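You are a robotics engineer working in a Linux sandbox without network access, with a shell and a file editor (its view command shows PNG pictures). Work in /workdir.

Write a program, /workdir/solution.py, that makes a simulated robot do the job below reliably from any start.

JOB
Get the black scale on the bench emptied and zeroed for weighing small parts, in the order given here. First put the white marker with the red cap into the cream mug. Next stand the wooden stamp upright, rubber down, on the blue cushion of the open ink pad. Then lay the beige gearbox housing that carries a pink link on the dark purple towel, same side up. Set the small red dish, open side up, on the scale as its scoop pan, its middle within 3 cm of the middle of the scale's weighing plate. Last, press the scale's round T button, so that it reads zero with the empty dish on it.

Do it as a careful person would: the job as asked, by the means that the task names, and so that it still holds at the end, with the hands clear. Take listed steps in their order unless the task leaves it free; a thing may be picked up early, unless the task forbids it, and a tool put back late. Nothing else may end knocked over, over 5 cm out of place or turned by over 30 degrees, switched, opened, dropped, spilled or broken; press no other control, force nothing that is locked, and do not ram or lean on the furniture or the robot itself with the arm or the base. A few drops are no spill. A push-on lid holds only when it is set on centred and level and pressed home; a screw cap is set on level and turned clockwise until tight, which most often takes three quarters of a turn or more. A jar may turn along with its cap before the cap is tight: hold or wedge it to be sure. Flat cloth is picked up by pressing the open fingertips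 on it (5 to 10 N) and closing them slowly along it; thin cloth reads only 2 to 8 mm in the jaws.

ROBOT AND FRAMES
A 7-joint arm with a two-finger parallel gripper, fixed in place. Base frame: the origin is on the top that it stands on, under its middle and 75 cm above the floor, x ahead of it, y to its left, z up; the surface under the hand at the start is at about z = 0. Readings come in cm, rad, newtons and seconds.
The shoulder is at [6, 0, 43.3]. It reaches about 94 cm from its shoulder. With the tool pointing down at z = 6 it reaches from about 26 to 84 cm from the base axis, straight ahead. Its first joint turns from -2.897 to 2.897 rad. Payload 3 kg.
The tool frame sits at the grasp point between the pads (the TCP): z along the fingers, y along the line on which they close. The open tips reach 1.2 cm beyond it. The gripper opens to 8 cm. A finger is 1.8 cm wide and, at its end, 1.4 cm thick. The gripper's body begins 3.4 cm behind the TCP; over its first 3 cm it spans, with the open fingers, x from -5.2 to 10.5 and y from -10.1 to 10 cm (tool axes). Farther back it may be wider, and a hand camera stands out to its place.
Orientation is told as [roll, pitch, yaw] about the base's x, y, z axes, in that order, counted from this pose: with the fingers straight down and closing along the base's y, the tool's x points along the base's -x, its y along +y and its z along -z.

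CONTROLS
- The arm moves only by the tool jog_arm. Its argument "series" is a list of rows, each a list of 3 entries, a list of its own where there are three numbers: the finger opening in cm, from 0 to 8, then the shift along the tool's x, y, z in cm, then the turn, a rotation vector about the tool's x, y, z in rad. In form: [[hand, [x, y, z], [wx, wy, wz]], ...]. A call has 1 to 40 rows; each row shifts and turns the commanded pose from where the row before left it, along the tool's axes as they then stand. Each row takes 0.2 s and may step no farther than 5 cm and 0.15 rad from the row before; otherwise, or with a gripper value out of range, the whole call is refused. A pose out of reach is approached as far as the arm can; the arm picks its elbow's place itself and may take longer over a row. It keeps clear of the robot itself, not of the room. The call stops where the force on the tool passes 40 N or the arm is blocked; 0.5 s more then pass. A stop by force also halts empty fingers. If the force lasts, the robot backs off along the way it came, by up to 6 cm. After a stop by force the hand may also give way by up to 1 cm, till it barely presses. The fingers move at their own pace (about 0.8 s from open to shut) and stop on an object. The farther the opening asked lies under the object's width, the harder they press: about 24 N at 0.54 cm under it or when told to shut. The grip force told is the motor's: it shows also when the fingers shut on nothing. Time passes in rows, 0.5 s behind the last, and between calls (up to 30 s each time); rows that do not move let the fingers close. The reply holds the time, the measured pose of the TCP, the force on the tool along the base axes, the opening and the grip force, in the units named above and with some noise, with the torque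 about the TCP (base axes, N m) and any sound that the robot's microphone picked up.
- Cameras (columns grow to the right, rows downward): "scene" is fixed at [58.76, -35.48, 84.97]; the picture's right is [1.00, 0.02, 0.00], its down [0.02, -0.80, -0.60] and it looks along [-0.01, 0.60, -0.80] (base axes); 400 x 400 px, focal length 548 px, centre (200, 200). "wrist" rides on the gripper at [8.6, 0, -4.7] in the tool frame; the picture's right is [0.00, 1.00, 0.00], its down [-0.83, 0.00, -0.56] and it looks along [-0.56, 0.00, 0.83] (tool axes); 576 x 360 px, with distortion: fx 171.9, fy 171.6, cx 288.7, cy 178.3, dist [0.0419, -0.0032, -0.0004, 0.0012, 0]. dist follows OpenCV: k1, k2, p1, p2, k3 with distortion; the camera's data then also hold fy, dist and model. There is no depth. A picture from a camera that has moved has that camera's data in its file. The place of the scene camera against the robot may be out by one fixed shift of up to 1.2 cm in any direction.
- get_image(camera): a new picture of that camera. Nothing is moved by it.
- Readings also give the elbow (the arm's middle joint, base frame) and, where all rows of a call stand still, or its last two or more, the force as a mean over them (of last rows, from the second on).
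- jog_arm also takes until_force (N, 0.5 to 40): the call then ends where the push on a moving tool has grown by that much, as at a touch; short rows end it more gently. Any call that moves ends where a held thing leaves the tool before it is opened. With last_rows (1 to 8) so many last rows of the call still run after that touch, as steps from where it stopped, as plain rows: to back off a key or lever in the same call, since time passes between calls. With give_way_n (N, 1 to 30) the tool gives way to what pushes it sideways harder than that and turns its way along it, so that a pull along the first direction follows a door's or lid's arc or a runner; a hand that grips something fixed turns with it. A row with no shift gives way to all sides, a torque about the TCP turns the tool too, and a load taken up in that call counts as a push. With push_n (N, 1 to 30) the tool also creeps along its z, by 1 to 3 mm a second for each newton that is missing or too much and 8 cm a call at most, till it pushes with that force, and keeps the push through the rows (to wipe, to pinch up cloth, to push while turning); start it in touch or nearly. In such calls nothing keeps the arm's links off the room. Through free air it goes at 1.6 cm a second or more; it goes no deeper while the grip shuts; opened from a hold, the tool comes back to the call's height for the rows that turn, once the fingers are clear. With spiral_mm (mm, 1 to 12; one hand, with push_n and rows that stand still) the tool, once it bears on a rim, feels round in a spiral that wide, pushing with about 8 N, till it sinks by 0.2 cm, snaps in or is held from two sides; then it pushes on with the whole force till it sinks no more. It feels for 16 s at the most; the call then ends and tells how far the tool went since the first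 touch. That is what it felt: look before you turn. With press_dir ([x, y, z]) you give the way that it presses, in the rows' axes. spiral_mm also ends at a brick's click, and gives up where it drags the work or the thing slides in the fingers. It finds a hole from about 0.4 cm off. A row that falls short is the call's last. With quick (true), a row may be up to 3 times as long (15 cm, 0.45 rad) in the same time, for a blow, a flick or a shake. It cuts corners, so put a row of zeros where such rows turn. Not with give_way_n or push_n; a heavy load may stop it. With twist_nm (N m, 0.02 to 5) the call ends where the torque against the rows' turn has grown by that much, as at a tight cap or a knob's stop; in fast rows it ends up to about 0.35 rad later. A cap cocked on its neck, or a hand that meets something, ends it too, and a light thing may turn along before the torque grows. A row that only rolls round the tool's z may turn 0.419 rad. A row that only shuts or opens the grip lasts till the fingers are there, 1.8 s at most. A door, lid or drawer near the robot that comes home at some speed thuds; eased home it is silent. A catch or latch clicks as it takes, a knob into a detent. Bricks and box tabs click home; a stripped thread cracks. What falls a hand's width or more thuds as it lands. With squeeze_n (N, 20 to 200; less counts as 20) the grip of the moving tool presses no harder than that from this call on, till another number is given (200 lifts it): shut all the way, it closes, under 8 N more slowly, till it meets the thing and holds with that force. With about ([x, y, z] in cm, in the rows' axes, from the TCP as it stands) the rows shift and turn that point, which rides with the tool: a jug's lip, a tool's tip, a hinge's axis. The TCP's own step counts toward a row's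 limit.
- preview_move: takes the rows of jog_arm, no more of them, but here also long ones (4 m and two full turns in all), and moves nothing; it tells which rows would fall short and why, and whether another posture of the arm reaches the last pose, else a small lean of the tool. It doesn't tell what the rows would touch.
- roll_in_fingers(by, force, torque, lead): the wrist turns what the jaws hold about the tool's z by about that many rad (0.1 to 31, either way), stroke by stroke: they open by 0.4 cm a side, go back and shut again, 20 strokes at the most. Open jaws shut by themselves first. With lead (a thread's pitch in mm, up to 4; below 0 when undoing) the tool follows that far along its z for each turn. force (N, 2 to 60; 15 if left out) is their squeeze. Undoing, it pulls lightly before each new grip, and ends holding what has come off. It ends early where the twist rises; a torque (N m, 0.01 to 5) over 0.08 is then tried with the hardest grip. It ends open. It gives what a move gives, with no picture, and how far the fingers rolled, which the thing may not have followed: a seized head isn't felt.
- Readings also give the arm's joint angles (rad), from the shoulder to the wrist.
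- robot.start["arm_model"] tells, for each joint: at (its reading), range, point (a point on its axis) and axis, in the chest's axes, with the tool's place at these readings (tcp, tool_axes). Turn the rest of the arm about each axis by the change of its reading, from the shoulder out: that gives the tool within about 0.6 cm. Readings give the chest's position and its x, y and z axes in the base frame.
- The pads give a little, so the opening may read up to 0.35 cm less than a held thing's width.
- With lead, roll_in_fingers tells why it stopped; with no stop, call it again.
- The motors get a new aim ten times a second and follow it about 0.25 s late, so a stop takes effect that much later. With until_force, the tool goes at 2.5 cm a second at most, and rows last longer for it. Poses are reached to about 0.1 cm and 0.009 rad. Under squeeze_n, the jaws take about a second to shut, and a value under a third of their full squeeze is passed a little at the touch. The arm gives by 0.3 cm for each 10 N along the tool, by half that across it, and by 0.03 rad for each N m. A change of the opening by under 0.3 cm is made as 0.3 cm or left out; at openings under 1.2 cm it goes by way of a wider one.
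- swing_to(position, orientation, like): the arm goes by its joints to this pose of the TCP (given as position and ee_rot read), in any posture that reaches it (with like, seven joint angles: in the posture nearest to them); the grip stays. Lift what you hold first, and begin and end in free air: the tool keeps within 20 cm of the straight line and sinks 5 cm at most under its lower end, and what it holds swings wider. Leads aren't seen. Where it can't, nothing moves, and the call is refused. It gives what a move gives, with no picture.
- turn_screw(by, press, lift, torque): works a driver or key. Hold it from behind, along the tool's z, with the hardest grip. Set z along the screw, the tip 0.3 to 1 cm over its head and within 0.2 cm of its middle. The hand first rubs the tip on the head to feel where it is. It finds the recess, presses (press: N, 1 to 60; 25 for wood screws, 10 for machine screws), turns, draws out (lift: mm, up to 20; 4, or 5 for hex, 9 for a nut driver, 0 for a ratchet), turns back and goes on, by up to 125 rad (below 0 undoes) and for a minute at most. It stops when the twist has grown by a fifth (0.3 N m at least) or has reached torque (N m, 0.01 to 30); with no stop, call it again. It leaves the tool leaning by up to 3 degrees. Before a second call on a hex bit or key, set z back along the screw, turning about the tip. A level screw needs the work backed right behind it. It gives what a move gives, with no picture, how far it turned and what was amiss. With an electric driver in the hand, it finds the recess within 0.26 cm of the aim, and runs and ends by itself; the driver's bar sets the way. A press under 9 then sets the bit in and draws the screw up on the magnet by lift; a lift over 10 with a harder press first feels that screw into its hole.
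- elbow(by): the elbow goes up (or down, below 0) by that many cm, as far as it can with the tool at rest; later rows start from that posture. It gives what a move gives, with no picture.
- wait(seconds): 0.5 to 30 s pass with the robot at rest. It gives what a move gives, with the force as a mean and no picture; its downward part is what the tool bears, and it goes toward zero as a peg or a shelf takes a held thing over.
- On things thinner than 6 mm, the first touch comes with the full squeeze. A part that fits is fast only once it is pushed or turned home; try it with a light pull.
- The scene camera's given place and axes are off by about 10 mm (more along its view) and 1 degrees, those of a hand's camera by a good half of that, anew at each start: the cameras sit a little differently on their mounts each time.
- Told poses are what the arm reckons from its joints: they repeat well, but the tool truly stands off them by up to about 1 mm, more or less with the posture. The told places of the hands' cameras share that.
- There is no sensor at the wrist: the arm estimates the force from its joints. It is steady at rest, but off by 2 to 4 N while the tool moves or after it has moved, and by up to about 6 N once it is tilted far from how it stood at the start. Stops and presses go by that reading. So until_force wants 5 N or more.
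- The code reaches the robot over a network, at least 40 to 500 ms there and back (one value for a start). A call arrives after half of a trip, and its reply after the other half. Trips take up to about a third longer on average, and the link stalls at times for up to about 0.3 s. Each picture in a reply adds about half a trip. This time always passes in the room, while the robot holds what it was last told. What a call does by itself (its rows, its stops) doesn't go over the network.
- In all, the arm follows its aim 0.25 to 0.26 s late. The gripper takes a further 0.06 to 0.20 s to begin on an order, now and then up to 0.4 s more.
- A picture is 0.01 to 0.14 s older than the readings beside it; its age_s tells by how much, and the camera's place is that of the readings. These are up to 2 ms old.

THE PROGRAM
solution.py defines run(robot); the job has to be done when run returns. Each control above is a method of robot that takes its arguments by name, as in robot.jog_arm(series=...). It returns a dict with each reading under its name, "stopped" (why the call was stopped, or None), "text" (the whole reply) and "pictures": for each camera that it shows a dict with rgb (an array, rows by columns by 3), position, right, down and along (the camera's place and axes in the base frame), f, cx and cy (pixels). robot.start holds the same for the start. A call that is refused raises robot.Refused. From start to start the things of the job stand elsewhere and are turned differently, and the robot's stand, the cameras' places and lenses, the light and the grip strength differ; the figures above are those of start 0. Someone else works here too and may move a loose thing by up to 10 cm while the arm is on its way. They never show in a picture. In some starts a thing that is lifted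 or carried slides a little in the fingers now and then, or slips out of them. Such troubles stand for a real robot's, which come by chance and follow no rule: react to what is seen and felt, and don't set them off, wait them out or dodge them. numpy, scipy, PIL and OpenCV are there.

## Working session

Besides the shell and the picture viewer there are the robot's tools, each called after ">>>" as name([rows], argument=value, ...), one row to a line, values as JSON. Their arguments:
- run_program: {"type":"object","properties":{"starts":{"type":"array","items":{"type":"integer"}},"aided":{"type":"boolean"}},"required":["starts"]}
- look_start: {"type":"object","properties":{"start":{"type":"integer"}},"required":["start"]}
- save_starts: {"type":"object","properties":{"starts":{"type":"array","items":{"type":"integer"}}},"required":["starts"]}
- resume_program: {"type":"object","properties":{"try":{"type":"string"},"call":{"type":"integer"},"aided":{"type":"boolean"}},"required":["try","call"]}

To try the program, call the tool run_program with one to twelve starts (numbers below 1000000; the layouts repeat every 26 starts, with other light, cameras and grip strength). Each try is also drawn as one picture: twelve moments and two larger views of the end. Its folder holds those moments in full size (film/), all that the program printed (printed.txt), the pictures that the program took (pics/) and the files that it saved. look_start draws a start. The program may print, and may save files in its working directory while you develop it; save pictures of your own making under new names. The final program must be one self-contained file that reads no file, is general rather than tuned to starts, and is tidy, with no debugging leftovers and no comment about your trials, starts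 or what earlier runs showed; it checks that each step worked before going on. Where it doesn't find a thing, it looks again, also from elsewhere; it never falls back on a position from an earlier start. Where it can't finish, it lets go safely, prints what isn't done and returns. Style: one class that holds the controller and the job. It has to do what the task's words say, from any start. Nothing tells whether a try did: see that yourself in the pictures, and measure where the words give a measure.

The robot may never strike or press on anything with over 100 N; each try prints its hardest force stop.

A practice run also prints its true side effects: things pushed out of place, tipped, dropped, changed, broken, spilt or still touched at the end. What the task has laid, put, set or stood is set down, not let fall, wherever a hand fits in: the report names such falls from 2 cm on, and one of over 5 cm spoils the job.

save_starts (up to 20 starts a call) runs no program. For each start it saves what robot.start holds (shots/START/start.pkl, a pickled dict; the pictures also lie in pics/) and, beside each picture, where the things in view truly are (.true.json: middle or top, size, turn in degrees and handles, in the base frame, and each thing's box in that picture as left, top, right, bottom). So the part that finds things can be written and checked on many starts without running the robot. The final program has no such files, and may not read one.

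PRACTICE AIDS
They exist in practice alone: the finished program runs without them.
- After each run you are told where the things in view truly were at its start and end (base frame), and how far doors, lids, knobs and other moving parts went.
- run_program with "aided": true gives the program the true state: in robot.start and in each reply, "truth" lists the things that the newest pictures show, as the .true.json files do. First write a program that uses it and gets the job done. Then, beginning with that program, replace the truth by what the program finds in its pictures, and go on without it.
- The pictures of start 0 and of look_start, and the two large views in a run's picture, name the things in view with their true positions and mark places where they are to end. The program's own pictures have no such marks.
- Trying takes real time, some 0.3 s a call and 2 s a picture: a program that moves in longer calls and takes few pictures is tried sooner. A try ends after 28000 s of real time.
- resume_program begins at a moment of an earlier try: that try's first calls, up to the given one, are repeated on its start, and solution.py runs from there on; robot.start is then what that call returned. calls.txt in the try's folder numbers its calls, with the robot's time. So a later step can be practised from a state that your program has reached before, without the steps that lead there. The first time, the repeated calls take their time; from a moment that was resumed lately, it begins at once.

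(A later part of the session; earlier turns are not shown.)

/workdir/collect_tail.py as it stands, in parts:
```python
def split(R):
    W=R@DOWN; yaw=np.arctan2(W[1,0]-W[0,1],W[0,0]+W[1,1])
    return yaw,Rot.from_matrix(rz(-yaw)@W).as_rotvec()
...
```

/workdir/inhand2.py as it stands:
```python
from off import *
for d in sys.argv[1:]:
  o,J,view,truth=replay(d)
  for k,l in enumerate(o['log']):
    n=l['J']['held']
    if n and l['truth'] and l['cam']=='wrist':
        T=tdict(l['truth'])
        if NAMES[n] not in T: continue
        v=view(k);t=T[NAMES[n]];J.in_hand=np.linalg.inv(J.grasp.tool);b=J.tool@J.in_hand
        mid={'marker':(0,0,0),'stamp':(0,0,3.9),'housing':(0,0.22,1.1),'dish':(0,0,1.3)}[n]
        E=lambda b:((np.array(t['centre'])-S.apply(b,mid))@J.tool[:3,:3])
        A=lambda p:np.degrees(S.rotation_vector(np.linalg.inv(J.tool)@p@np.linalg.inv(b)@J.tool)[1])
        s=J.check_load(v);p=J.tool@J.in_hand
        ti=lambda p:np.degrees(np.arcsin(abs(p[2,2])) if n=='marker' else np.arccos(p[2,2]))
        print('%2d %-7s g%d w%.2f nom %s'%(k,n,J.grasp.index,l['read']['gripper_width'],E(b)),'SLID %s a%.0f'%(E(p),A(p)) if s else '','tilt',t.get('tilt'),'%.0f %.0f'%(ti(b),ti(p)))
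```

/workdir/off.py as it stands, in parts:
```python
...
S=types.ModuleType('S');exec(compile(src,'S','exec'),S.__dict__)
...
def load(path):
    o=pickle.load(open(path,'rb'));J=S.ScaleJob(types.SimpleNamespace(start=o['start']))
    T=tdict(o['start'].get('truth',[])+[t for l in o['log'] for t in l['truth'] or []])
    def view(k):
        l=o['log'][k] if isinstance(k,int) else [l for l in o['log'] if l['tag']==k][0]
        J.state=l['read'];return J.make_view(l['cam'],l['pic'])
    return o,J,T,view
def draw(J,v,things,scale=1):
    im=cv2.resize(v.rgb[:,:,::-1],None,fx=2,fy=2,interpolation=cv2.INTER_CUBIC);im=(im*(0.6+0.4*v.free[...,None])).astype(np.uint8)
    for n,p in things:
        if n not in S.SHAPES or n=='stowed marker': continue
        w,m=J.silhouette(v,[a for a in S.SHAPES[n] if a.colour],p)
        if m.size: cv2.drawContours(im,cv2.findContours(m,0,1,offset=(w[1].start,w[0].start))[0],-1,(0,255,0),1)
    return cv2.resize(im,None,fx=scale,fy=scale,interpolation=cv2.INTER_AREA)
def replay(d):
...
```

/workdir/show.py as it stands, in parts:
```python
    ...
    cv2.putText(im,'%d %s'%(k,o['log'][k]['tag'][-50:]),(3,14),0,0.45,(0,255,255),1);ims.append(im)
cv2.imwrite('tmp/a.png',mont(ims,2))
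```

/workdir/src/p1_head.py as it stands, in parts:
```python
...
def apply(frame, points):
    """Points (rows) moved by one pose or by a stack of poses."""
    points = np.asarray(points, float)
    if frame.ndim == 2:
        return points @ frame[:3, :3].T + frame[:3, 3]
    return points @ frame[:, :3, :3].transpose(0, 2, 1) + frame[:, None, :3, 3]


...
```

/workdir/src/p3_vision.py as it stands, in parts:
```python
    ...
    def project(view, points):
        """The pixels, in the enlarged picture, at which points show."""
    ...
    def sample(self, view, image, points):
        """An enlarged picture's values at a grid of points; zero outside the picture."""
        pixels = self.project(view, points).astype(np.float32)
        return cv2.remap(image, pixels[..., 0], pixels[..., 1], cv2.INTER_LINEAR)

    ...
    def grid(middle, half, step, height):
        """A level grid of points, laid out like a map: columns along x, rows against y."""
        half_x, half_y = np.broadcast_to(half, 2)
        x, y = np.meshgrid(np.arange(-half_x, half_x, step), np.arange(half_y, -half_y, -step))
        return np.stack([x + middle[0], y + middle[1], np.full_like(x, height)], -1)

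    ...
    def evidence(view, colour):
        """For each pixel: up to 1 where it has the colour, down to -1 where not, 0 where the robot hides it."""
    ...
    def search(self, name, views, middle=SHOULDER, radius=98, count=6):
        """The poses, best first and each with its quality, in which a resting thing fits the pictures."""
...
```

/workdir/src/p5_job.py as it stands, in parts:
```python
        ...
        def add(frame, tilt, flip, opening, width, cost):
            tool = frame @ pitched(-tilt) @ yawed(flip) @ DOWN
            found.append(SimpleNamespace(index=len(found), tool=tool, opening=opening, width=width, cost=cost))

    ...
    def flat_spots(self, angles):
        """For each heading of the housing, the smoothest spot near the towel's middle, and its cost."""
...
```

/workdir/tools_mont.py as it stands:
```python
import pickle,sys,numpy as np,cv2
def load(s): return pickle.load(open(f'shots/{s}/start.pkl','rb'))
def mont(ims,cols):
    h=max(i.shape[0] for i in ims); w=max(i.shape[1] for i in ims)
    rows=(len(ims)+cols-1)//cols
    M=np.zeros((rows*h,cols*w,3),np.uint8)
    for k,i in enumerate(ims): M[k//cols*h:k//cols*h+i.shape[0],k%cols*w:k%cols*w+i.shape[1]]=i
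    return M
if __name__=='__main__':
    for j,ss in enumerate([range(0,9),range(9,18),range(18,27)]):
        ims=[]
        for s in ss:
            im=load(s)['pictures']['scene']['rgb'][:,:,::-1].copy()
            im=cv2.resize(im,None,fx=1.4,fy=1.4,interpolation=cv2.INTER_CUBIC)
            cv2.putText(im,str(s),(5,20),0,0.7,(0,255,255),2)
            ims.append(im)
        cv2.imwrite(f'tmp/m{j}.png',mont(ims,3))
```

>>> run_program(starts=[1,3,5,8,9,11], aided=true)

```text
start 1: the program ran to its end; ended at 289 s after 150 calls; force stops 0; side effects: none; picture: runs/010_start1/film.png
truly, at the start (base frame, cm): marker pen middle [57.0, 16.2, 2.7], turned 180.0 degrees; mug middle [62.4, 2.3, 4.8], turned -62.0 degrees; rubber stamp middle [60.5, 23.3, 5.7], turned -16.0 degrees; ink pad top [78.5, 8.5, 1.4], turned -4.0 degrees; housing with a loose link middle [52.8, 25.4, 2.9], turned 180.0 degrees; microfibre towel middle [10.1, 49.8, 0.9], its own corners [[11.9, 53.3, 0.3], [-1.9, 62.7, 0.1], [-2.1, 37.5, 0.4], [21.1, 37.3, 0.8]], 73% lying open; reject dish middle [29.4, 14.5, 1.3], turned -51.0 degrees; parts scale pan top [57.0, 22.7, 1.8], turned 180.0 degrees; parts scale tare button middle [51.5, 33.1, 1.9], slid to -0.0 (shut 0.0, open 0.2); crank link middle [51.4, 23.7, 3.5], turned 180.0 degrees; parts scale middle [57.0, 24.5, 0.9], turned 180.0 degrees; toy motor middle [39.4, 37.6, 2.2], turned -179.0 degrees; toy motor middle [36.9, 37.6, 2.2], turned -178.0 degrees; toy motor middle [34.4, 37.5, 2.2], turned -179.0 degrees; toy motor middle [31.9, 37.5, 2.2], turned -178.0 degrees
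truly, at the end (base frame, cm): marker pen middle [60.1, 4.4, 7.2], turned 174.0 degrees; mug middle [62.4, 2.3, 4.8], turned -62.0 degrees; rubber stamp middle [78.6, 8.5, 5.3], turned -5.0 degrees; ink pad top [78.5, 8.5, 1.4], turned -4.0 degrees; housing with a loose link middle [5.7, 48.4, 1.6], turned -180.0 degrees; microfibre towel middle [10.1, 49.8, 0.9], its own corners [[11.9, 53.3, 0.3], [-1.9, 62.7, 0.0], [-2.1, 37.5, 0.4], [21.1, 37.3, 0.8]], 73% lying open; reject dish middle [57.0, 22.5, 3.1], turned 0.0 degrees; parts scale pan top [57.0, 22.7, 1.8], turned 180.0 degrees; parts scale tare button middle [51.5, 33.1, 1.9], slid to -0.0 (shut 0.0, open 0.2); contact arm middle [60.0, 45.5, 7.6], turned to 100.0 degrees (shut -4.0, open 100.0); parts scale middle [57.0, 24.5, 0.9], turned 180.0 degrees; count key middle [49.4, 41.8, 1.8], slid to -0.0 (shut 0.0, open 0.2); piece counter middle [48.5, 40.0, 0.9], turned 180.0 degrees; zero key middle [47.0, 41.8, 1.8], slid to -0.0 (shut 0.0, open 0.2); motor tester middle [57.0, 50.0, 3.1], turned 180.0 degrees; toy motor middle [39.4, 37.6, 2.2], turned -179.0 degrees
truly, parts that move: parts scale tare button slides from 0 (shut) to 2 (open) mm: -0 at the start, -0 to 1.5 on the way, -0 at the end; contact arm turns from -4 (shut) to 100 (open) degrees: 100 at the start, 100 to 100 on the way, 100 at the end; count key slides from 0 (shut) to 2 (open) mm: -0 at the start, -0 to -0 on the way, -0 at the end; zero key slides from 0 (shut) to 2 (open) mm: -0 at the start, -0 to -0 on the way, -0 at the end
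Done: the scale is emptied and reads zero with the dish on it.

start 3: the program ran to its end; ended at 277 s after 144 calls; force stops 0; side effects: none; picture: runs/010_start3/film.png
truly, at the start (base frame, cm): marker pen middle [67.0, 16.2, 2.7], turned 180.0 degrees; mug middle [31.9, -3.9, 4.8], turned 162.0 degrees; rubber stamp middle [72.3, 21.2, 5.7], turned 5.0 degrees; ink pad top [91.3, -3.4, 1.4], turned -136.0 degrees; housing with a loose link middle [61.7, 29.0, 3.1], turned 8.0 degrees; microfibre towel middle [20.1, 49.8, 0.9], its own corners [[21.9, 53.3, 0.3], [8.1, 62.7, 0.1], [7.9, 37.5, 0.4], [31.1, 37.3, 0.8]], 73% lying open; reject dish middle [34.9, 21.2, 1.3], turned 9.0 degrees; parts scale pan top [67.0, 22.7, 1.8], turned 180.0 degrees
truly, at the end (base frame, cm): marker pen middle [33.1, -2.9, 7.2], turned 102.0 degrees; mug middle [31.9, -3.9, 4.8], turned 162.0 degrees; rubber stamp middle [91.2, -3.5, 5.3], turned 45.0 degrees; ink pad top [91.3, -3.4, 1.4], turned -136.0 degrees; housing with a loose link middle [16.3, 48.6, 1.6], turned 0.0 degrees; microfibre towel middle [20.1, 49.8, 0.9], its own corners [[21.9, 53.3, 0.3], [8.1, 62.7, 0.1], [7.9, 37.5, 0.5], [31.1, 37.3, 0.8]], 73% lying open; reject dish middle [66.7, 22.5, 3.1], turned -1.0 degrees; parts scale pan top [67.0, 22.7, 1.8], turned 180.0 degrees; parts scale tare button middle [61.5, 33.1, 1.9], slid to -0.0 (shut 0.0, open 0.2); contact arm middle [70.0, 45.5, 7.6], turned to 100.0 degrees (shut -4.0, open 100.0); parts scale middle [67.0, 24.5, 0.9], turned 180.0 degrees; count key middle [59.4, 41.8, 1.8], slid to -0.0 (shut 0.0, open 0.2); piece counter middle [58.5, 40.0, 0.9], turned 180.0 degrees; zero key middle [57.0, 41.8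, 1.8], slid to -0.0 (shut 0.0, open 0.2); motor tester middle [67.0, 50.0, 3.1], turned 180.0 degrees; toy motor middle [49.4, 37.6, 2.2], turned -179.0 degrees
truly, parts that move: contact arm turns from -4 (shut) to 100 (open) degrees: 100 at the start, 100 to 100 on the way, 100 at the end; count key slides from 0 (shut) to 2 (open) mm: -0 at the start, -0 to -0 on the way, -0 at the end; zero key slides from 0 (shut) to 2 (open) mm: -0 at the start, -0 to -0 on the way, -0 at the end; parts scale tare button slides from 0 (shut) to 2 (open) mm: -0 at the start, -0 to 1.6 on the way, -0 at the end
Done: the scale is emptied and reads zero with the dish on it.

start 5: the program ran to its end; ended at 281 s after 147 calls; force stops 0; side effects: none; picture: runs/010_start5/film.png
truly, at the start (base frame, cm): marker pen middle [57.0, 16.2, 2.7], turned 180.0 degrees; mug middle [39.0, 5.8, 4.8], turned -67.0 degrees; rubber stamp middle [61.2, 22.3, 5.7], turned 73.0 degrees; ink pad top [85.6, 9.1, 1.4], turned 167.0 degrees; housing with a loose link middle [52.4, 25.9, 2.9], turned 14.0 degrees; microfibre towel middle [10.1, 49.8, 0.9], its own corners [[11.9, 53.3, 0.3], [-1.9, 62.7, 0.1], [-2.1, 37.5, 0.4], [21.1, 37.3, 0.8]], 73% lying open; reject dish middle [32.6, 25.1, 1.3], turned -179.0 degrees; parts scale pan top [57.0, 22.7, 1.8], turned 180.0 degrees; parts scale tare button middle [51.5, 33.1, 1.9], slid to -0.0 (shut 0.0, open 0.2); toy motor middle [36.8, 41.9, 2.2], turned -178.0 degrees; toy motor middle [36.9, 37.6, 2.2], turned -178.0 degrees; toy motor middle [39.3, 41.9, 2.2], turned -179.0 degrees; toy motor middle [39.4, 37.6, 2.2], turned -179.0 degrees; toy motor middle [34.3, 41.8, 2.2], turned -179.0 degrees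; toy motor middle [34.4, 37.5, 2.2], turned -179.0 degrees; toy motor middle [31.8, 41.8, 2.2], turned -178.0 degrees
truly, at the end (base frame, cm): marker pen middle [36.8, 8.0, 7.2], turned 169.0 degrees; mug middle [39.0, 5.8, 4.8], turned -67.0 degrees; rubber stamp middle [85.5, 9.0, 5.3], turned -17.0 degrees; ink pad top [85.6, 9.1, 1.4], turned 167.0 degrees; housing with a loose link middle [8.0, 48.7, 1.7], turned 32.0 degrees; microfibre towel middle [10.1, 49.8, 0.9], its own corners [[12.0, 53.2, 0.3], [-1.9, 62.7, 0.0], [-2.2, 37.5, 0.4], [21.0, 37.3, 0.9]], 73% lying open; reject dish middle [56.8, 22.6, 3.1], turned -180.0 degrees; parts scale pan top [57.0, 22.7, 1.8], turned 180.0 degrees; parts scale tare button middle [51.5, 33.1, 1.9], slid to -0.0 (shut 0.0, open 0.2); contact arm middle [60.0, 45.5, 7.6], turned to 100.0 degrees (shut -4.0, open 100.0); parts scale middle [57.0, 24.5, 0.9], turned 180.0 degrees; count key middle [49.4, 41.8, 1.8], slid to -0.0 (shut 0.0, open 0.2); piece counter middle [48.5, 40.0, 0.9], turned 180.0 degrees; zero key middle [47.0, 41.8, 1.8], slid to -0.0 (shut 0.0, open 0.2); motor tester middle [57.0, 50.0, 3.1], turned 180.0 degrees; test key middle [53.8, 52.8, 3.6], slid to -0.0 (shut 0.0, open 0.2)
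truly, parts that move: parts scale tare button slides from 0 (shut) to 2 (open) mm: -0 at the start, -0 to 1.5 on the way, -0 at the end; contact arm turns from -4 (shut) to 100 (open) degrees: 100 at the start, 100 to 100 on the way, 100 at the end; count key slides from 0 (shut) to 2 (open) mm: -0 at the start, -0 to -0 on the way, -0 at the end; zero key slides from 0 (shut) to 2 (open) mm: -0 at the start, -0 to -0 on the way, -0 at the end; test key slides from 0 (shut) to 2 (open) mm: -0 at the start, -0 to -0 on the way, -0 at the end
Done: the scale is emptied and reads zero with the dish on it.

start 8: the program ran to its end; ended at 424 s after 216 calls; force stops 0; side effects: stamp tipped; picture: runs/010_start8/film.png
truly, at the start (base frame, cm): marker pen middle [67.0, 16.2, 2.7], turned 180.0 degrees; mug middle [61.2, -1.3, 4.8], turned -67.0 degrees; rubber stamp middle [69.0, 24.1, 5.7], turned -95.0 degrees; ink pad top [88.8, -10.1, 1.4], turned 10.0 degrees; housing with a loose link middle [62.8, 25.4, 2.9], turned 180.0 degrees; microfibre towel middle [20.1, 49.8, 0.9], its own corners [[21.9, 53.3, 0.3], [8.1, 62.7, 0.1], [7.9, 37.5, 0.4], [31.1, 37.3, 0.8]], 73% lying open; reject dish middle [23.9, 23.1, 1.3], turned 159.0 degrees; parts scale pan top [67.0, 22.7, 1.8], turned 180.0 degrees; parts scale tare button middle [61.5, 33.1, 1.9], slid to -0.0 (shut 0.0, open 0.2); toy motor middle [41.9, 37.4, 2.2], turned -178.0 degrees; toy motor middle [39.3, 41.7, 2.2], turned -180.0 degrees; toy motor middle [44.4, 37.5, 2.2], turned -179.0 degrees; toy motor middle [41.8, 41.7, 2.2], turned -178.0 degrees; toy motor middle [36.7, 45.9, 2.2], turned -180.0 degrees; toy motor middle [44.3, 41.8, 2.2], turned -179.0 degrees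; toy motor middle [46.9, 37.6, 2.2], turned -178.0 degrees
truly, at the end (base frame, cm): marker pen middle [59.0, 0.9, 7.2], turned 163.0 degrees; mug middle [61.2, -1.3, 4.8], turned -67.0 degrees; rubber stamp middle [78.0, 15.0, 1.6], turned -165.0 degrees; ink pad top [88.8, -10.1, 1.4], turned 10.0 degrees; housing with a loose link middle [62.8, 25.4, 2.9], turned 180.0 degrees; microfibre towel middle [20.1, 49.8, 0.9], its own corners [[21.9, 53.3, 0.3], [8.1, 62.7, 0.1], [7.9, 37.5, 0.4], [31.1, 37.3, 0.8]], 73% lying open; reject dish middle [23.9, 23.1, 1.3], turned 159.0 degrees; parts scale pan top [67.0, 22.7, 1.8], turned 180.0 degrees; parts scale tare button middle [61.5, 33.1, 1.9], slid to -0.0 (shut 0.0, open 0.2); test key middle [63.8, 52.8, 3.6], slid to -0.0 (shut 0.0, open 0.2); toy motor middle [49.1, 50.5, 2.2], turned -179.0 degrees; contact arm middle [70.0, 45.5, 7.6], turned to 100.0 degrees (shut -4.0, open 100.0); toy motor middle [49.2, 46.2, 2.2], turned -180.0 degrees; black-dotted motor middle [57.4, 52.8, 0.8], turned -165.0 degrees; toy motor middle [46.6, 50.5, 2.2], turned -178.0 degrees; toy motor middle [46.7, 46.2, 2.2], turned -179.0 degrees
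truly, parts that move: parts scale tare button slides from 0 (shut) to 2 (open) mm: -0 at the start, -0 to -0 on the way, -0 at the end; contact arm turns from -4 (shut) to 100 (open) degrees: 100 at the start, 100 to 100 on the way, 100 at the end; test key slides from 0 (shut) to 2 (open) mm: -0 at the start, -0 to -0 on the way, -0 at the end; count key slides from 0 (shut) to 2 (open) mm: -0 at the start, -0 to -0 on the way, -0 at the end; zero key slides from 0 (shut) to 2 (open) mm: -0 at the start, -0 to -0 on the way, -0 at the end
Starting anew, since the stamp slipped out of the fingers.
Starting anew, since the arm was held up on its way (out of reach).
Starting anew, since there is no way to take the stamp to its place.
Starting anew, since there is no way to take the stamp to its place.
Starting anew, since there is no way to take the stamp to its place.
Starting anew, since there is no way to take the stamp to its place.
Starting anew, since there is no way to take the stamp to its place.
Stopped, since the stamp could not be brought to its place. Not done: stamp onto the ink pad, housing onto the towel, dish onto the scale, zeroing the scale.

start 9: the program ran to its end; ended at 348 s after 158 calls; force stops 0; side effects: none; picture: runs/010_start9/film.png
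truly, at the start (base frame, cm): marker pen middle [67.0, 16.2, 2.7], turned 180.0 degrees; mug middle [36.3, -0.6, 4.8], turned -174.0 degrees; rubber stamp middle [70.7, 24.7, 5.7], turned -172.0 degrees; ink pad top [84.4, -0.8, 1.4], turned 140.0 degrees; housing with a loose link middle [62.8, 25.4, 2.9], turned 180.0 degrees; microfibre towel middle [20.1, 49.8, 0.9], its own corners [[21.9, 53.3, 0.3], [8.1, 62.7, 0.1], [7.9, 37.5, 0.4], [31.1, 37.3, 0.8]], 73% lying open; reject dish middle [48.3, 21.6, 1.3], turned -147.0 degrees; parts scale pan top [67.0, 22.7, 1.8], turned 180.0 degrees; parts scale tare button middle [61.5, 33.1, 1.9], slid to -0.0 (shut 0.0, open 0.2); toy motor middle [46.9, 37.6, 2.2], turned -178.0 degrees; toy motor middle [44.4, 37.5, 2.2], turned -179.0 degrees; toy motor middle [49.4, 37.6, 2.2], turned -179.0 degrees; toy motor middle [41.9, 37.4, 2.2], turned -178.0 degrees; crank link middle [61.4, 23.7, 3.5], turned 180.0 degrees; toy motor middle [46.8, 41.9, 2.2], turned -178.0 degrees; toy motor middle [44.3, 41.8, 2.2], turned -179.0 degrees
truly, at the end (base frame, cm): marker pen middle [36.7, 0.2, 7.2], turned 157.0 degrees; mug middle [36.3, -0.6, 4.8], turned -174.0 degrees; rubber stamp middle [84.4, -1.2, 5.3], turned 137.0 degrees; ink pad top [84.4, -0.8, 1.4], turned 140.0 degrees; housing with a loose link middle [17.2, 47.1, 1.7], turned -164.0 degrees; microfibre towel middle [19.5, 47.8, 0.9], its own corners [[21.4, 51.1, 0.3], [7.3, 60.4, 0.3], [7.0, 35.2, 0.5], [32.0, 36.1, 0.9]], 75% lying open; reject dish middle [67.2, 22.5, 3.1], turned -180.0 degrees; parts scale pan top [67.0, 22.7, 1.8], turned 180.0 degrees; parts scale tare button middle [61.5, 33.1, 1.9], slid to -0.0 (shut 0.0, open 0.2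); contact arm middle [70.0, 45.5, 7.6], turned to 100.0 degrees (shut -4.0, open 100.0); parts scale middle [67.0, 24.5, 0.9], turned 180.0 degrees; count key middle [59.4, 41.8, 1.8], slid to -0.0 (shut 0.0, open 0.2); piece counter middle [58.5, 40.0, 0.9], turned 180.0 degrees; zero key middle [57.0, 41.8, 1.8], slid to -0.0 (shut 0.0, open 0.2); motor tester middle [67.0, 50.0, 3.1], turned 180.0 degrees; toy motor middle [49.4, 37.6, 2.2], turned -179.0 degrees
truly, parts that move: parts scale tare button slides from 0 (shut) to 2 (open) mm: -0 at the start, -0 to 1.5 on the way, -0 at the end; contact arm turns from -4 (shut) to 100 (open) degrees: 100 at the start, 100 to 100 on the way, 100 at the end; count key slides from 0 (shut) to 2 (open) mm: -0 at the start, -0 to -0 on the way, -0 at the end; zero key slides from 0 (shut) to 2 (open) mm: -0 at the start, -0 to -0 on the way, -0 at the end
Starting anew, since the dish slipped out of the fingers.
Done: the scale is emptied and reads zero with the dish on it.

start 11: the program ran to its end; ended at 279 s after 147 calls; force stops 0; side effects: none; picture: runs/010_start11/film.png
truly, at the start (base frame, cm): marker pen middle [71.9, 14.9, 2.7], turned 4.0 degrees; mug middle [43.4, 6.1, 4.8], turned 65.0 degrees; rubber stamp middle [75.3, 24.0, 5.7], turned -178.0 degrees; ink pad top [92.2, 9.9, 1.4], turned 26.0 degrees; housing with a loose link middle [67.4, 26.8, 3.0], turned -7.0 degrees; microfibre towel middle [25.1, 49.8, 0.9], its own corners [[26.9, 53.3, 0.3], [13.1, 62.7, 0.1], [12.9, 37.5, 0.4], [36.1, 37.3, 0.8]], 73% lying open; reject dish middle [49.1, 23.9, 1.3], turned 152.0 degrees; parts scale pan top [72.0, 22.7, 1.8], turned 180.0 degrees; toy motor middle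 [46.9, 37.4, 2.2], turned -178.0 degrees; toy motor middle [49.4, 37.5, 2.2], turned -179.0 degrees; toy motor middle [51.9, 37.6, 2.2], turned -178.0 degrees; crank link middle [68.9, 28.3, 3.6], turned -7.0 degrees; toy motor middle [54.4, 37.6, 2.2], turned -179.0 degrees; toy motor middle [46.8, 41.7, 2.2], turned -178.0 degrees; toy motor middle [44.3, 41.7, 2.2], turned -180.0 degrees; toy motor middle [49.3, 41.8, 2.2], turned -179.0 degrees
truly, at the end (base frame, cm): marker pen middle [40.9, 4.8, 7.3], turned -13.0 degrees; mug middle [43.4, 6.1, 4.8], turned 65.0 degrees; rubber stamp middle [92.1, 9.7, 5.3], turned -154.0 degrees; ink pad top [92.2, 9.9, 1.4], turned 26.0 degrees; housing with a loose link middle [21.2, 48.8, 1.6], turned 0.0 degrees; microfibre towel middle [25.1, 49.8, 0.9], its own corners [[26.9, 53.3, 0.3], [13.1, 62.7, 0.1], [12.9, 37.5, 0.4], [36.1, 37.3, 0.8]], 73% lying open; reject dish middle [71.7, 22.6, 3.1], turned 179.0 degrees; parts scale pan top [72.0, 22.7, 1.8], turned 180.0 degrees; parts scale tare button middle [66.5, 33.1, 1.9], slid to -0.0 (shut 0.0, open 0.2); contact arm middle [75.0, 45.5, 7.6], turned to 100.0 degrees (shut -4.0, open 100.0); parts scale middle [72.0, 24.5, 0.9], turned 180.0 degrees; count key middle [64.4, 41.8, 1.8], slid to -0.0 (shut 0.0, open 0.2); piece counter middle [63.5, 40.0, 0.9], turned 180.0 degrees; zero key middle [62.0, 41.8, 1.8], slid to -0.0 (shut 0.0, open 0.2); motor tester middle [72.0, 50.0, 3.1], turned 180.0 degrees; toy motor middle [54.4, 37.6, 2.2], turned -179.0 degrees
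truly, parts that move: contact arm turns from -4 (shut) to 100 (open) degrees: 100 at the start, 100 to 100 on the way, 100 at the end; count key slides from 0 (shut) to 2 (open) mm: -0 at the start, -0 to -0 on the way, -0 at the end; zero key slides from 0 (shut) to 2 (open) mm: -0 at the start, -0 to -0 on the way, -0 at the end; parts scale tare button slides from 0 (shut) to 2 (open) mm: -0 at the start, -0 to 1.6 on the way, -0 at the end
Done: the scale is emptied and reads zero with the dish on it.
```

```bash
cd /workdir; tail -qn1 runs/010_start*/trace.txt; grep -A16 '^pick stamp' runs/010_start8/trace.txt | grep -v '^still\|^others\|<- others' | head -3; grep -B12 -A14 'RAISED the stamp slipped' runs/010_start8/trace.txt | cut -c1-190 | head -40; grep -B8 -A3 'RAISED the dish slipped' runs/010_start9/trace.txt | cut -c1-190| head -14; grep -B3 'RAISED the arm' runs/010_start8/trace.txt | cut -c1-300
```

```text
cpu 32 rss 360
cpu 32 rss 364
cpu 31 rss 361
cpu 28 rss 364
cpu 66 rss 365
cpu 34 rss 360
pick stamp
best_grasp stamp
 <- best_grasp (205, 5.5)
lower
   #81 jog t163 n10 {'until_force': 6.0} [68.81, 24.03, 9.14] F [-1.0, -0.8, 2.6] w 5.52 g 0.1 j3 -0.02  
   #82 jog t166 n11 {'until_force': 6.0} [68.8, 24.08, 7.88] F [-0.8, -2.0, 1.8] w 5.52 g 0.0 j3 -0.06  
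 <- lower -0.07000000000000028
   #83 jog t167 n3  [68.79, 24.13, 7.9] F [-1.5, -2.1, 1.1] w 3.0 g 29.9 j3 -0.09  
   #84 jog t169 n7  [68.8, 24.12, 10.42] F [-1.1, -1.1, 1.7] w 3.0 g 30.1 j3 -0.02  
   pic 33 wrist #85
check_load
 <- check_load False
put stamp
   #86 jog t171 n5  [68.76, 24.15, 13.19] F [-0.5, -2.7, 1.7] w 3.0 g 30.0 j3 0.09  
   #87 jog t174 n20  [85.05, 0.78, 13.3] F [-2.7, -1.5, 2.5] w 0.0 g 20.6 j3 -0.00 STOP stopped in row 14: the held thing left the tool; the command 
 <- put RAISED the stamp slipped out of the fingers
let_go
   #88 jog t176 n3  [85.06, 0.75, 13.3] F [-2.5, -1.1, 2.0] w 4.44 g 0.1 j3 -0.00  
   #89 jog t179 n8  [85.1, 0.79, 17.33] F [-0.2, -0.6, 2.4] w 4.44 g 0.0 j3 0.02  
   #90 jog t180 n5  [85.11, 0.79, 17.93] F [-1.2, -2.5, 1.8] w 4.44 g 0.2 j3 0.03  
pick stamp
locate stamp
   #91 jog t182 n7  [85.99, 0.22, 19.48] F [0.0, 0.7, 0.7] w 8.0 g 0.1 j3 0.32  
   pic 34 wrist #92
   #93 jog t187 n13  [78.61, 13.84, 20.95] F [-2.0, -0.2, -0.4] w 8.0 g 0.1 j3 0.15  
   pic 35 wrist #94
recognise stamp 6
 <- recognise stamp False [85.11, 0.73, 7.15]
   #95 jog t191 n14  [77.9, 15.04, 21.12] F [1.0, -1.6, 1.0] w 8.0 g 0.0 j3 -0.10  
   pic 36 wrist #96
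   #112 jog t254 n3  [48.5, 21.72, 2.06] F [2.0, -0.2, -0.1] w 6.86 g 37.0 j3 -0.01  
   #113 jog t257 n7  [48.45, 21.7, 4.56] F [1.3, 1.7, -3.2] w 6.86 g 36.8 j3 -0.01  
   pic 36 wrist #114
check_load
 <- check_load False
put dish
   #115 jog t259 n5  [48.46, 21.69, 9.12] F [1.3, 0.9, 0.5] w 6.86 g 37.3 j3 -0.05  
   #116 jog t261 n11  [57.36, 22.62, 9.15] F [1.9, -1.2, 1.3] w 0.31 g 0.0 j3 -0.13 STOP stopped in row 5: the held thing left the tool; the commande 
 <- put RAISED the dish slipped out of the fingers
let_go
   #117 jog t264 n3  [57.35, 22.58, 9.13] F [1.3, -1.1, 1.0] w 7.95 g 0.0 j3 -0.13  
   #118 jog t266 n8  [57.4, 22.63, 13.11] F [0.5, 0.1, -1.6] w 7.95 g 0.0 j3 -0.15  
recognise stamp 6
 <- recognise stamp False [85.11, 0.73, 7.15]
   #152 jog t304 n15  [94.97, 0.5, 19.8] F [-0.2, -3.7, 2.0] w 8.0 g 0.1 j3 0.07  {'out of reach, approached as far as the arm can': 'row 6 (row 6: the arm is stretched; short by 0.2 cm and 0.052 rad)'}
 <- locate RAISED the arm was held up on its way (out of reach)
 <- pick RAISED the arm was held up on its way (out of reach)
```

```bash
cd /workdir; python3 inhand2.py runs/009_start{0,4,6,7,10} runs/010_start* | cut -c1-110 | awk '{print}' | python3 -c "
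import sys,re
for l in sys.stdin:
    m=re.search(r'nom \[(.*?)\]',l); e=[abs(float(x)) for x in m.group(1).split()]
    t=l.split('tilt')[1].split()
    if max(e)>0.3 or 'SLID' in l or abs(float(t[0])-float(t[1]))>3: print(l,end='')
"
```

```text
30 housing g1 w5.15 nom [ 0.19  0.46 -0.04]  tilt 0 0 0
31 housing g1 w5.15 nom [ 0.17  0.49 -0.01]  tilt 0 0 0
37 dish    g0 w6.86 nom [ 0.34 -0.02  0.1 ]  tilt 0 0 0
16 marker  g23 w1.56 nom [-0.11  0.14  0.52] SLID [-0.3   0.14  1.04] a7 tilt 79 73 66
17 marker  g23 w1.56 nom [-0.1   0.11  0.57]  tilt 86 80 80
31 housing g0 w5.10 nom [ 0.04 -0.47 -0.1 ]  tilt 1 0 0
32 housing g0 w5.10 nom [ 0.09 -0.44 -0.1 ]  tilt 1 0 0
15 marker  g23 w1.58 nom [-0.06  0.21  0.06] SLID [-0.34  0.21  0.98] a12 tilt 0 0 12
17 marker  g23 w1.58 nom [-0.17  0.21  0.36]  tilt 27 23 23
18 marker  g23 w1.58 nom [-0.2   0.16  0.32]  tilt 79 74 74
24 stamp   g32 w2.95 nom [0.03 0.17 0.15]  tilt 7 0 0
32 housing g1 w5.15 nom [ 0.07  0.47 -0.06]  tilt 0 0 0
33 housing g1 w5.15 nom [ 0.07  0.36 -0.04]  tilt 0 0 0
43 dish    g0 w6.88 nom [ 0.31 -0.05  0.04]  tilt 1 0 0
21 marker  g54 w1.92 nom [0.31 0.11 0.08]  tilt 0 0 0
36 housing g1 w5.14 nom [ 0.2   0.43 -0.04]  tilt 0 0 0
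37 housing g1 w5.14 nom [ 0.09  0.36 -0.02]  tilt 1 0 0
23 stamp   g60 w2.98 nom [ 0.23 -0.12  0.15]  tilt 4 0 0
31 housing g1 w5.15 nom [ 0.08  0.42 -0.03]  tilt 0 0 0
32 housing g1 w5.15 nom [ 0.09  0.46 -0.06]  tilt 1 1 1
31 housing g1 w5.15 nom [ 0.03  0.5  -0.05]  tilt 0 0 0
32 housing g1 w5.15 nom [ 0.07  0.52 -0.06]  tilt 0 0 0
15 marker  g23 w1.58 nom [-0.08  0.17 -0.17] SLID [-0.24  0.17  0.28] a6 tilt 0 0 6
17 marker  g23 w1.58 nom [-0.11  0.11 -0.11] SLID [-0.33  0.11  0.55] a9 tilt 23 23 15
31 housing g0 w5.14 nom [-0.07 -0.52 -0.19]  tilt 1 0 0
32 housing g0 w5.14 nom [-0.07 -0.5  -0.1 ]  tilt 2 0 0
30 housing g0 w5.13 nom [-0.11 -0.5  -0.12]  tilt 2 0 0
31 housing g0 w5.13 nom [-0.03 -0.52 -0.12]  tilt 1 0 0
22 stamp   g42 w2.97 nom [ 0.4  -0.07  0.94]  tilt 1 0 0
23 stamp   g42 w2.97 nom [0.44 0.01 1.01]  tilt 1 0 0
31 housing g0 w5.14 nom [-0.11 -0.44 -0.03]  tilt 0 0 0
32 housing g0 w5.14 nom [-0.08 -0.47 -0.03]  tilt 0 0 0
22 stamp   g161 w2.94 nom [-0.   -0.3   0.13]  tilt 8 0 0
30 housing g1 w5.12 nom [ 0.32  0.41 -0.01]  tilt 0 0 0
31 housing g1 w5.12 nom [0.23 0.37 0.2 ]  tilt 5 0 0
41 dish    g5 w6.86 nom [0.32 0.02 0.18]  tilt 0 0 0
42 dish    g5 w6.86 nom [0.37 0.09 0.12]  tilt 1 0 0
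```

```bash
cd /workdir; cat > /tmp/t9.py <<'E'
import sys; sys.path.insert(0,'/workdir')
from off import *
o,J,view,truth=replay('runs/010_start8')
vs=[view(k) for k in (34,35,36)]
t=truth(36)['rubber stamp'];print(t)
ims=[]
for V in ([vs[0]],vs[:2],vs[1:]):
    r=J.search('stamp',V,np.array(t['centre']),6,4)
    print([(round(q,2),S.apply(p,(0,0,3.9)).round(1).tolist(),round(p[2,2])) for q,p in r])
    im=draw(J,V[-1],[('stamp',r[0][1])]); c=J.project(V[-1],np.array(t['centre'])).astype(int)
    im=cv2.copyMakeBorder(im,200,200,200,200,0)[c[1]:c[1]+400,c[0]:c[0]+400]
    e=cv2.copyMakeBorder(((J.evidence(V[-1],'wood')+1)*127).astype(np.uint8),200,200,200,200,0)[c[1]:c[1]+400,c[0]:c[0]+400]
    ims+=[im,np.dstack([e]*3)]
cv2.imwrite('tmp/a.png',mont(ims[::2]+ims[1::2],3))
E
python3 /tmp/t9.py; grep 'recognise stamp' runs/010_start8/trace.txt | grep '<-' | uniq -c; python3 - <<'E'
import json,glob
seen=set()
for f in glob.glob('/workdir/shots/*/pics/*true.json')[:40]+glob.glob('/workdir/shots/*/*true.json')[:40]:
    d=json.load(open(f)); d=d if isinstance(d,list) else d.get('things',d)
    for t in d:
        if t['name'] not in seen: seen.add(t['name']); print(t['name'],t.get('centre'),t.get('size'))
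E
```

```text
{'name': 'rubber stamp', 'centre': [78.0, 15.0, 1.6], 'size': [6.2, 3.2, 7.8], 'yaw': -165.0, 'tilt': 89, 'foot_top_z': [-0.1, 3.2], 'handles': [[77.5, 17.1, 1.6]]}
[(0.55, [78.7, 13.7, 1.6], 0), (0.54, [76.9, 12.9, 1.6], 0), (0.44, [78.5, 14.9, 3.9], 1), (0.44, [78.5, 14.9, 3.9], 1)]
[(0.47, [77.6, 14.7, 3.9], 1), (0.45, [80.0, 13.4, 1.6], 0)]
[(0.51, [77.6, 14.2, 3.9], 1), (0.51, [77.7, 14.2, 3.9], 1), (0.48, [78.1, 14.5, 1.6], 0), (0.44, [80.0, 13.1, 1.6], 0)]
      1  <- recognise stamp True [68.94, 24.1, 1.8]
     21  <- recognise stamp False [85.11, 0.73, 7.15]
      1  <- recognise stamp True [78.92, 11.18, 1.6]
     12  <- recognise stamp False [78.92, 11.18, 1.6]
      1  <- recognise stamp True [114.35, 46.98, 1.6]
      1  <- recognise stamp True [118.32, 47.45, 1.6]
      1  <- recognise stamp True [113.84, 46.97, 1.6]
      1  <- recognise stamp True [115.16, 47.0, 1.6]
marker pen [67.0, 16.2, 2.7] [13.5, 2.0, 1.8]
mug [31.9, -3.9, 4.8] [11.6, 7.8, 9.5]
rubber stamp [72.3, 21.2, 5.7] [6.2, 3.2, 7.8]
ink pad None [9.6, 5.8]
housing with a loose link [61.7, 29.0, 3.1] [5.7, 12.0, 2.2]
microfibre towel [20.1, 49.8, 0.9] None
reject dish [34.9, 21.2, 1.3] [10.0, 7.0, 2.5]
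parts scale pan None [14.6, 14.0]
parts scale tare button [71.5, 33.1, 1.9] None
motor cover [15.0, 33.2, 0.6] [5.6, 3.7, 1.2]
toy motor [46.7, 45.9, 2.2] [2.0, 3.7, 1.5]
crank link [16.2, 56.5, 0.2] [2.8, 1.9, 0.3]
parts scale [67.0, 24.5, 0.9] [17.0, 22.0, 1.8]
blister tray [43.0, 43.9, 2.1] [19.0, 20.4, 1.4]
```

View /workdir/tmp/a.png

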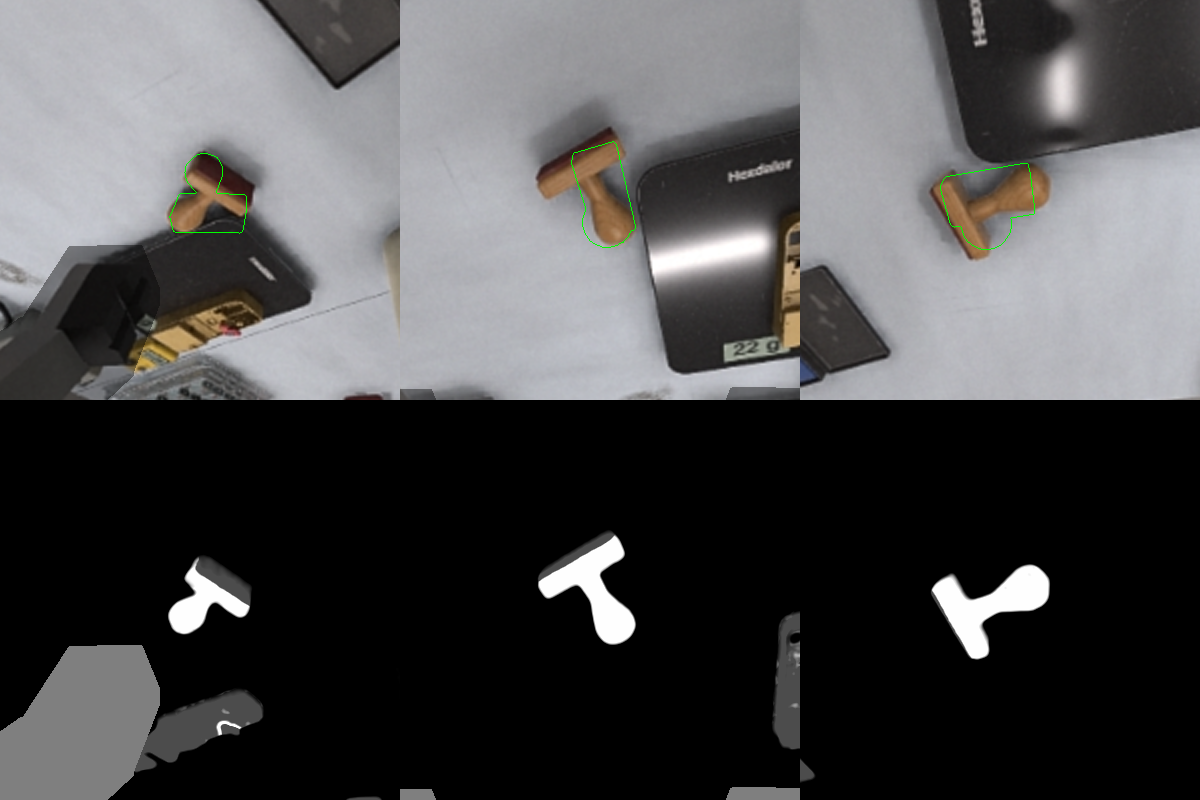

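```bash
cd /workdir; cat > /tmp/t8.py <<'E'
import sys; sys.path.insert(0,'/workdir')
from off import *
ims=[]
for s in (5,9):
  o,J,view,truth=replay(f'runs/010_start{s}')
  ks=[k for k,l in enumerate(o['log']) if l['tag']=='locate:towel' and l['cam']=='wrist']
  k2=[k for k,l in enumerate(o['log']) if l['tag']=='put:housing'][-1]
  vs=[view(k) for k in ks[-2:]]
  view(ks[-1]+1); J.sightings['towel']=vs
  ang=np.arange(12)*np.pi/12
  f=J.flat_spots(ang); m=J.things['towel'][:3,3]
  print(s,m,truth(0)['microfibre towel']['centre'],[(round(np.degrees(a)),float(round(c,2)),(p[:2,3]-m[:2]).round().astype(int).tolist()) for a,(p,c) in zip(ang,f)])
  for k in ks[-2:]+[k2,k2+1]:
    v=view(k); T=truth(0)['microfibre towel']['centre']
    g=J.grid(T,20,0.11,0.5); im=J.sample(v,v.image,g)*(0.3+0.7*J.sample(v,v.free,g))[...,None]
    im=np.clip(im[:,:,::-1]*230,0,255).astype(np.uint8).copy(); cv2.putText(im,'%d %s'%(k,o['log'][k]['tag'][-30:]),(3,14),0,0.45,(0,255,255),1); ims.append(im)
cv2.imwrite('tmp/a.png',mont(ims,4))
E
python3 /tmp/t8.py; grep -A14 '^put housing' runs/010_start9/trace.txt | grep '#' | cut -c1-130
```

```text
5 [11.79 48.59  0.  ] [10.1, 49.8, 0.9] [(0, 2.65, [-5, 0]), (15, 2.6, [-5, 0]), (30, 2.47, [-4, -1]), (45, 2.33, [-5, 0]), (60, 1.97, [-5, 0]), (75, 1.83, [-4, -1]), (90, 1.8, [-5, 0]), (105, 1.74, [-5, 0]), (120, 1.76, [-4, 0]), (135, 2.16, [-4, 0]), (150, 2.4, [-4, -1]), (165, 2.6, [-5, 0])]
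9 [21.31 48.41  0.  ] [20.1, 49.8, 0.9] [(0, 2.31, [-4, -1]), (15, 2.28, [-4, -2]), (30, 2.15, [-4, -1]), (45, 1.88, [-4, -1]), (60, 1.62, [-4, -1]), (75, 1.42, [-4, -1]), (90, 1.41, [-4, -1]), (105, 1.4, [-4, -1]), (120, 1.54, [-4, 0]), (135, 1.84, [-4, -1]), (150, 2.13, [-4, -1]), (165, 2.37, [-4, -1])]
   #92 jog t207 n5  [62.96, 26.66, 8.92] F [-0.1, -1.5, -1.2] w 5.12 g 37.0 j3 0.18  
   #93 jog t213 n25  [17.03, 48.23, 9.0] F [0.9, 0.6, 1.4] w 5.12 g 36.8 j3 0.18  
   pic 31 wrist #94
   #95 jog t216 n7  [17.1, 48.41, 3.95] F [2.8, 0.4, -0.7] w 5.12 g 36.7 j3 0.09  
   #96 jog t219 n11 {'until_force': 6.0} [16.98, 48.44, 2.86] F [0.9, 0.8, 2.7] w 5.12 g 36.6 j3 0.10  
   #97 jog t220 n3  [16.98, 48.4, 2.79] F [1.0, 0.4, 1.6] w 6.52 g 0.2 j3 0.10  
```

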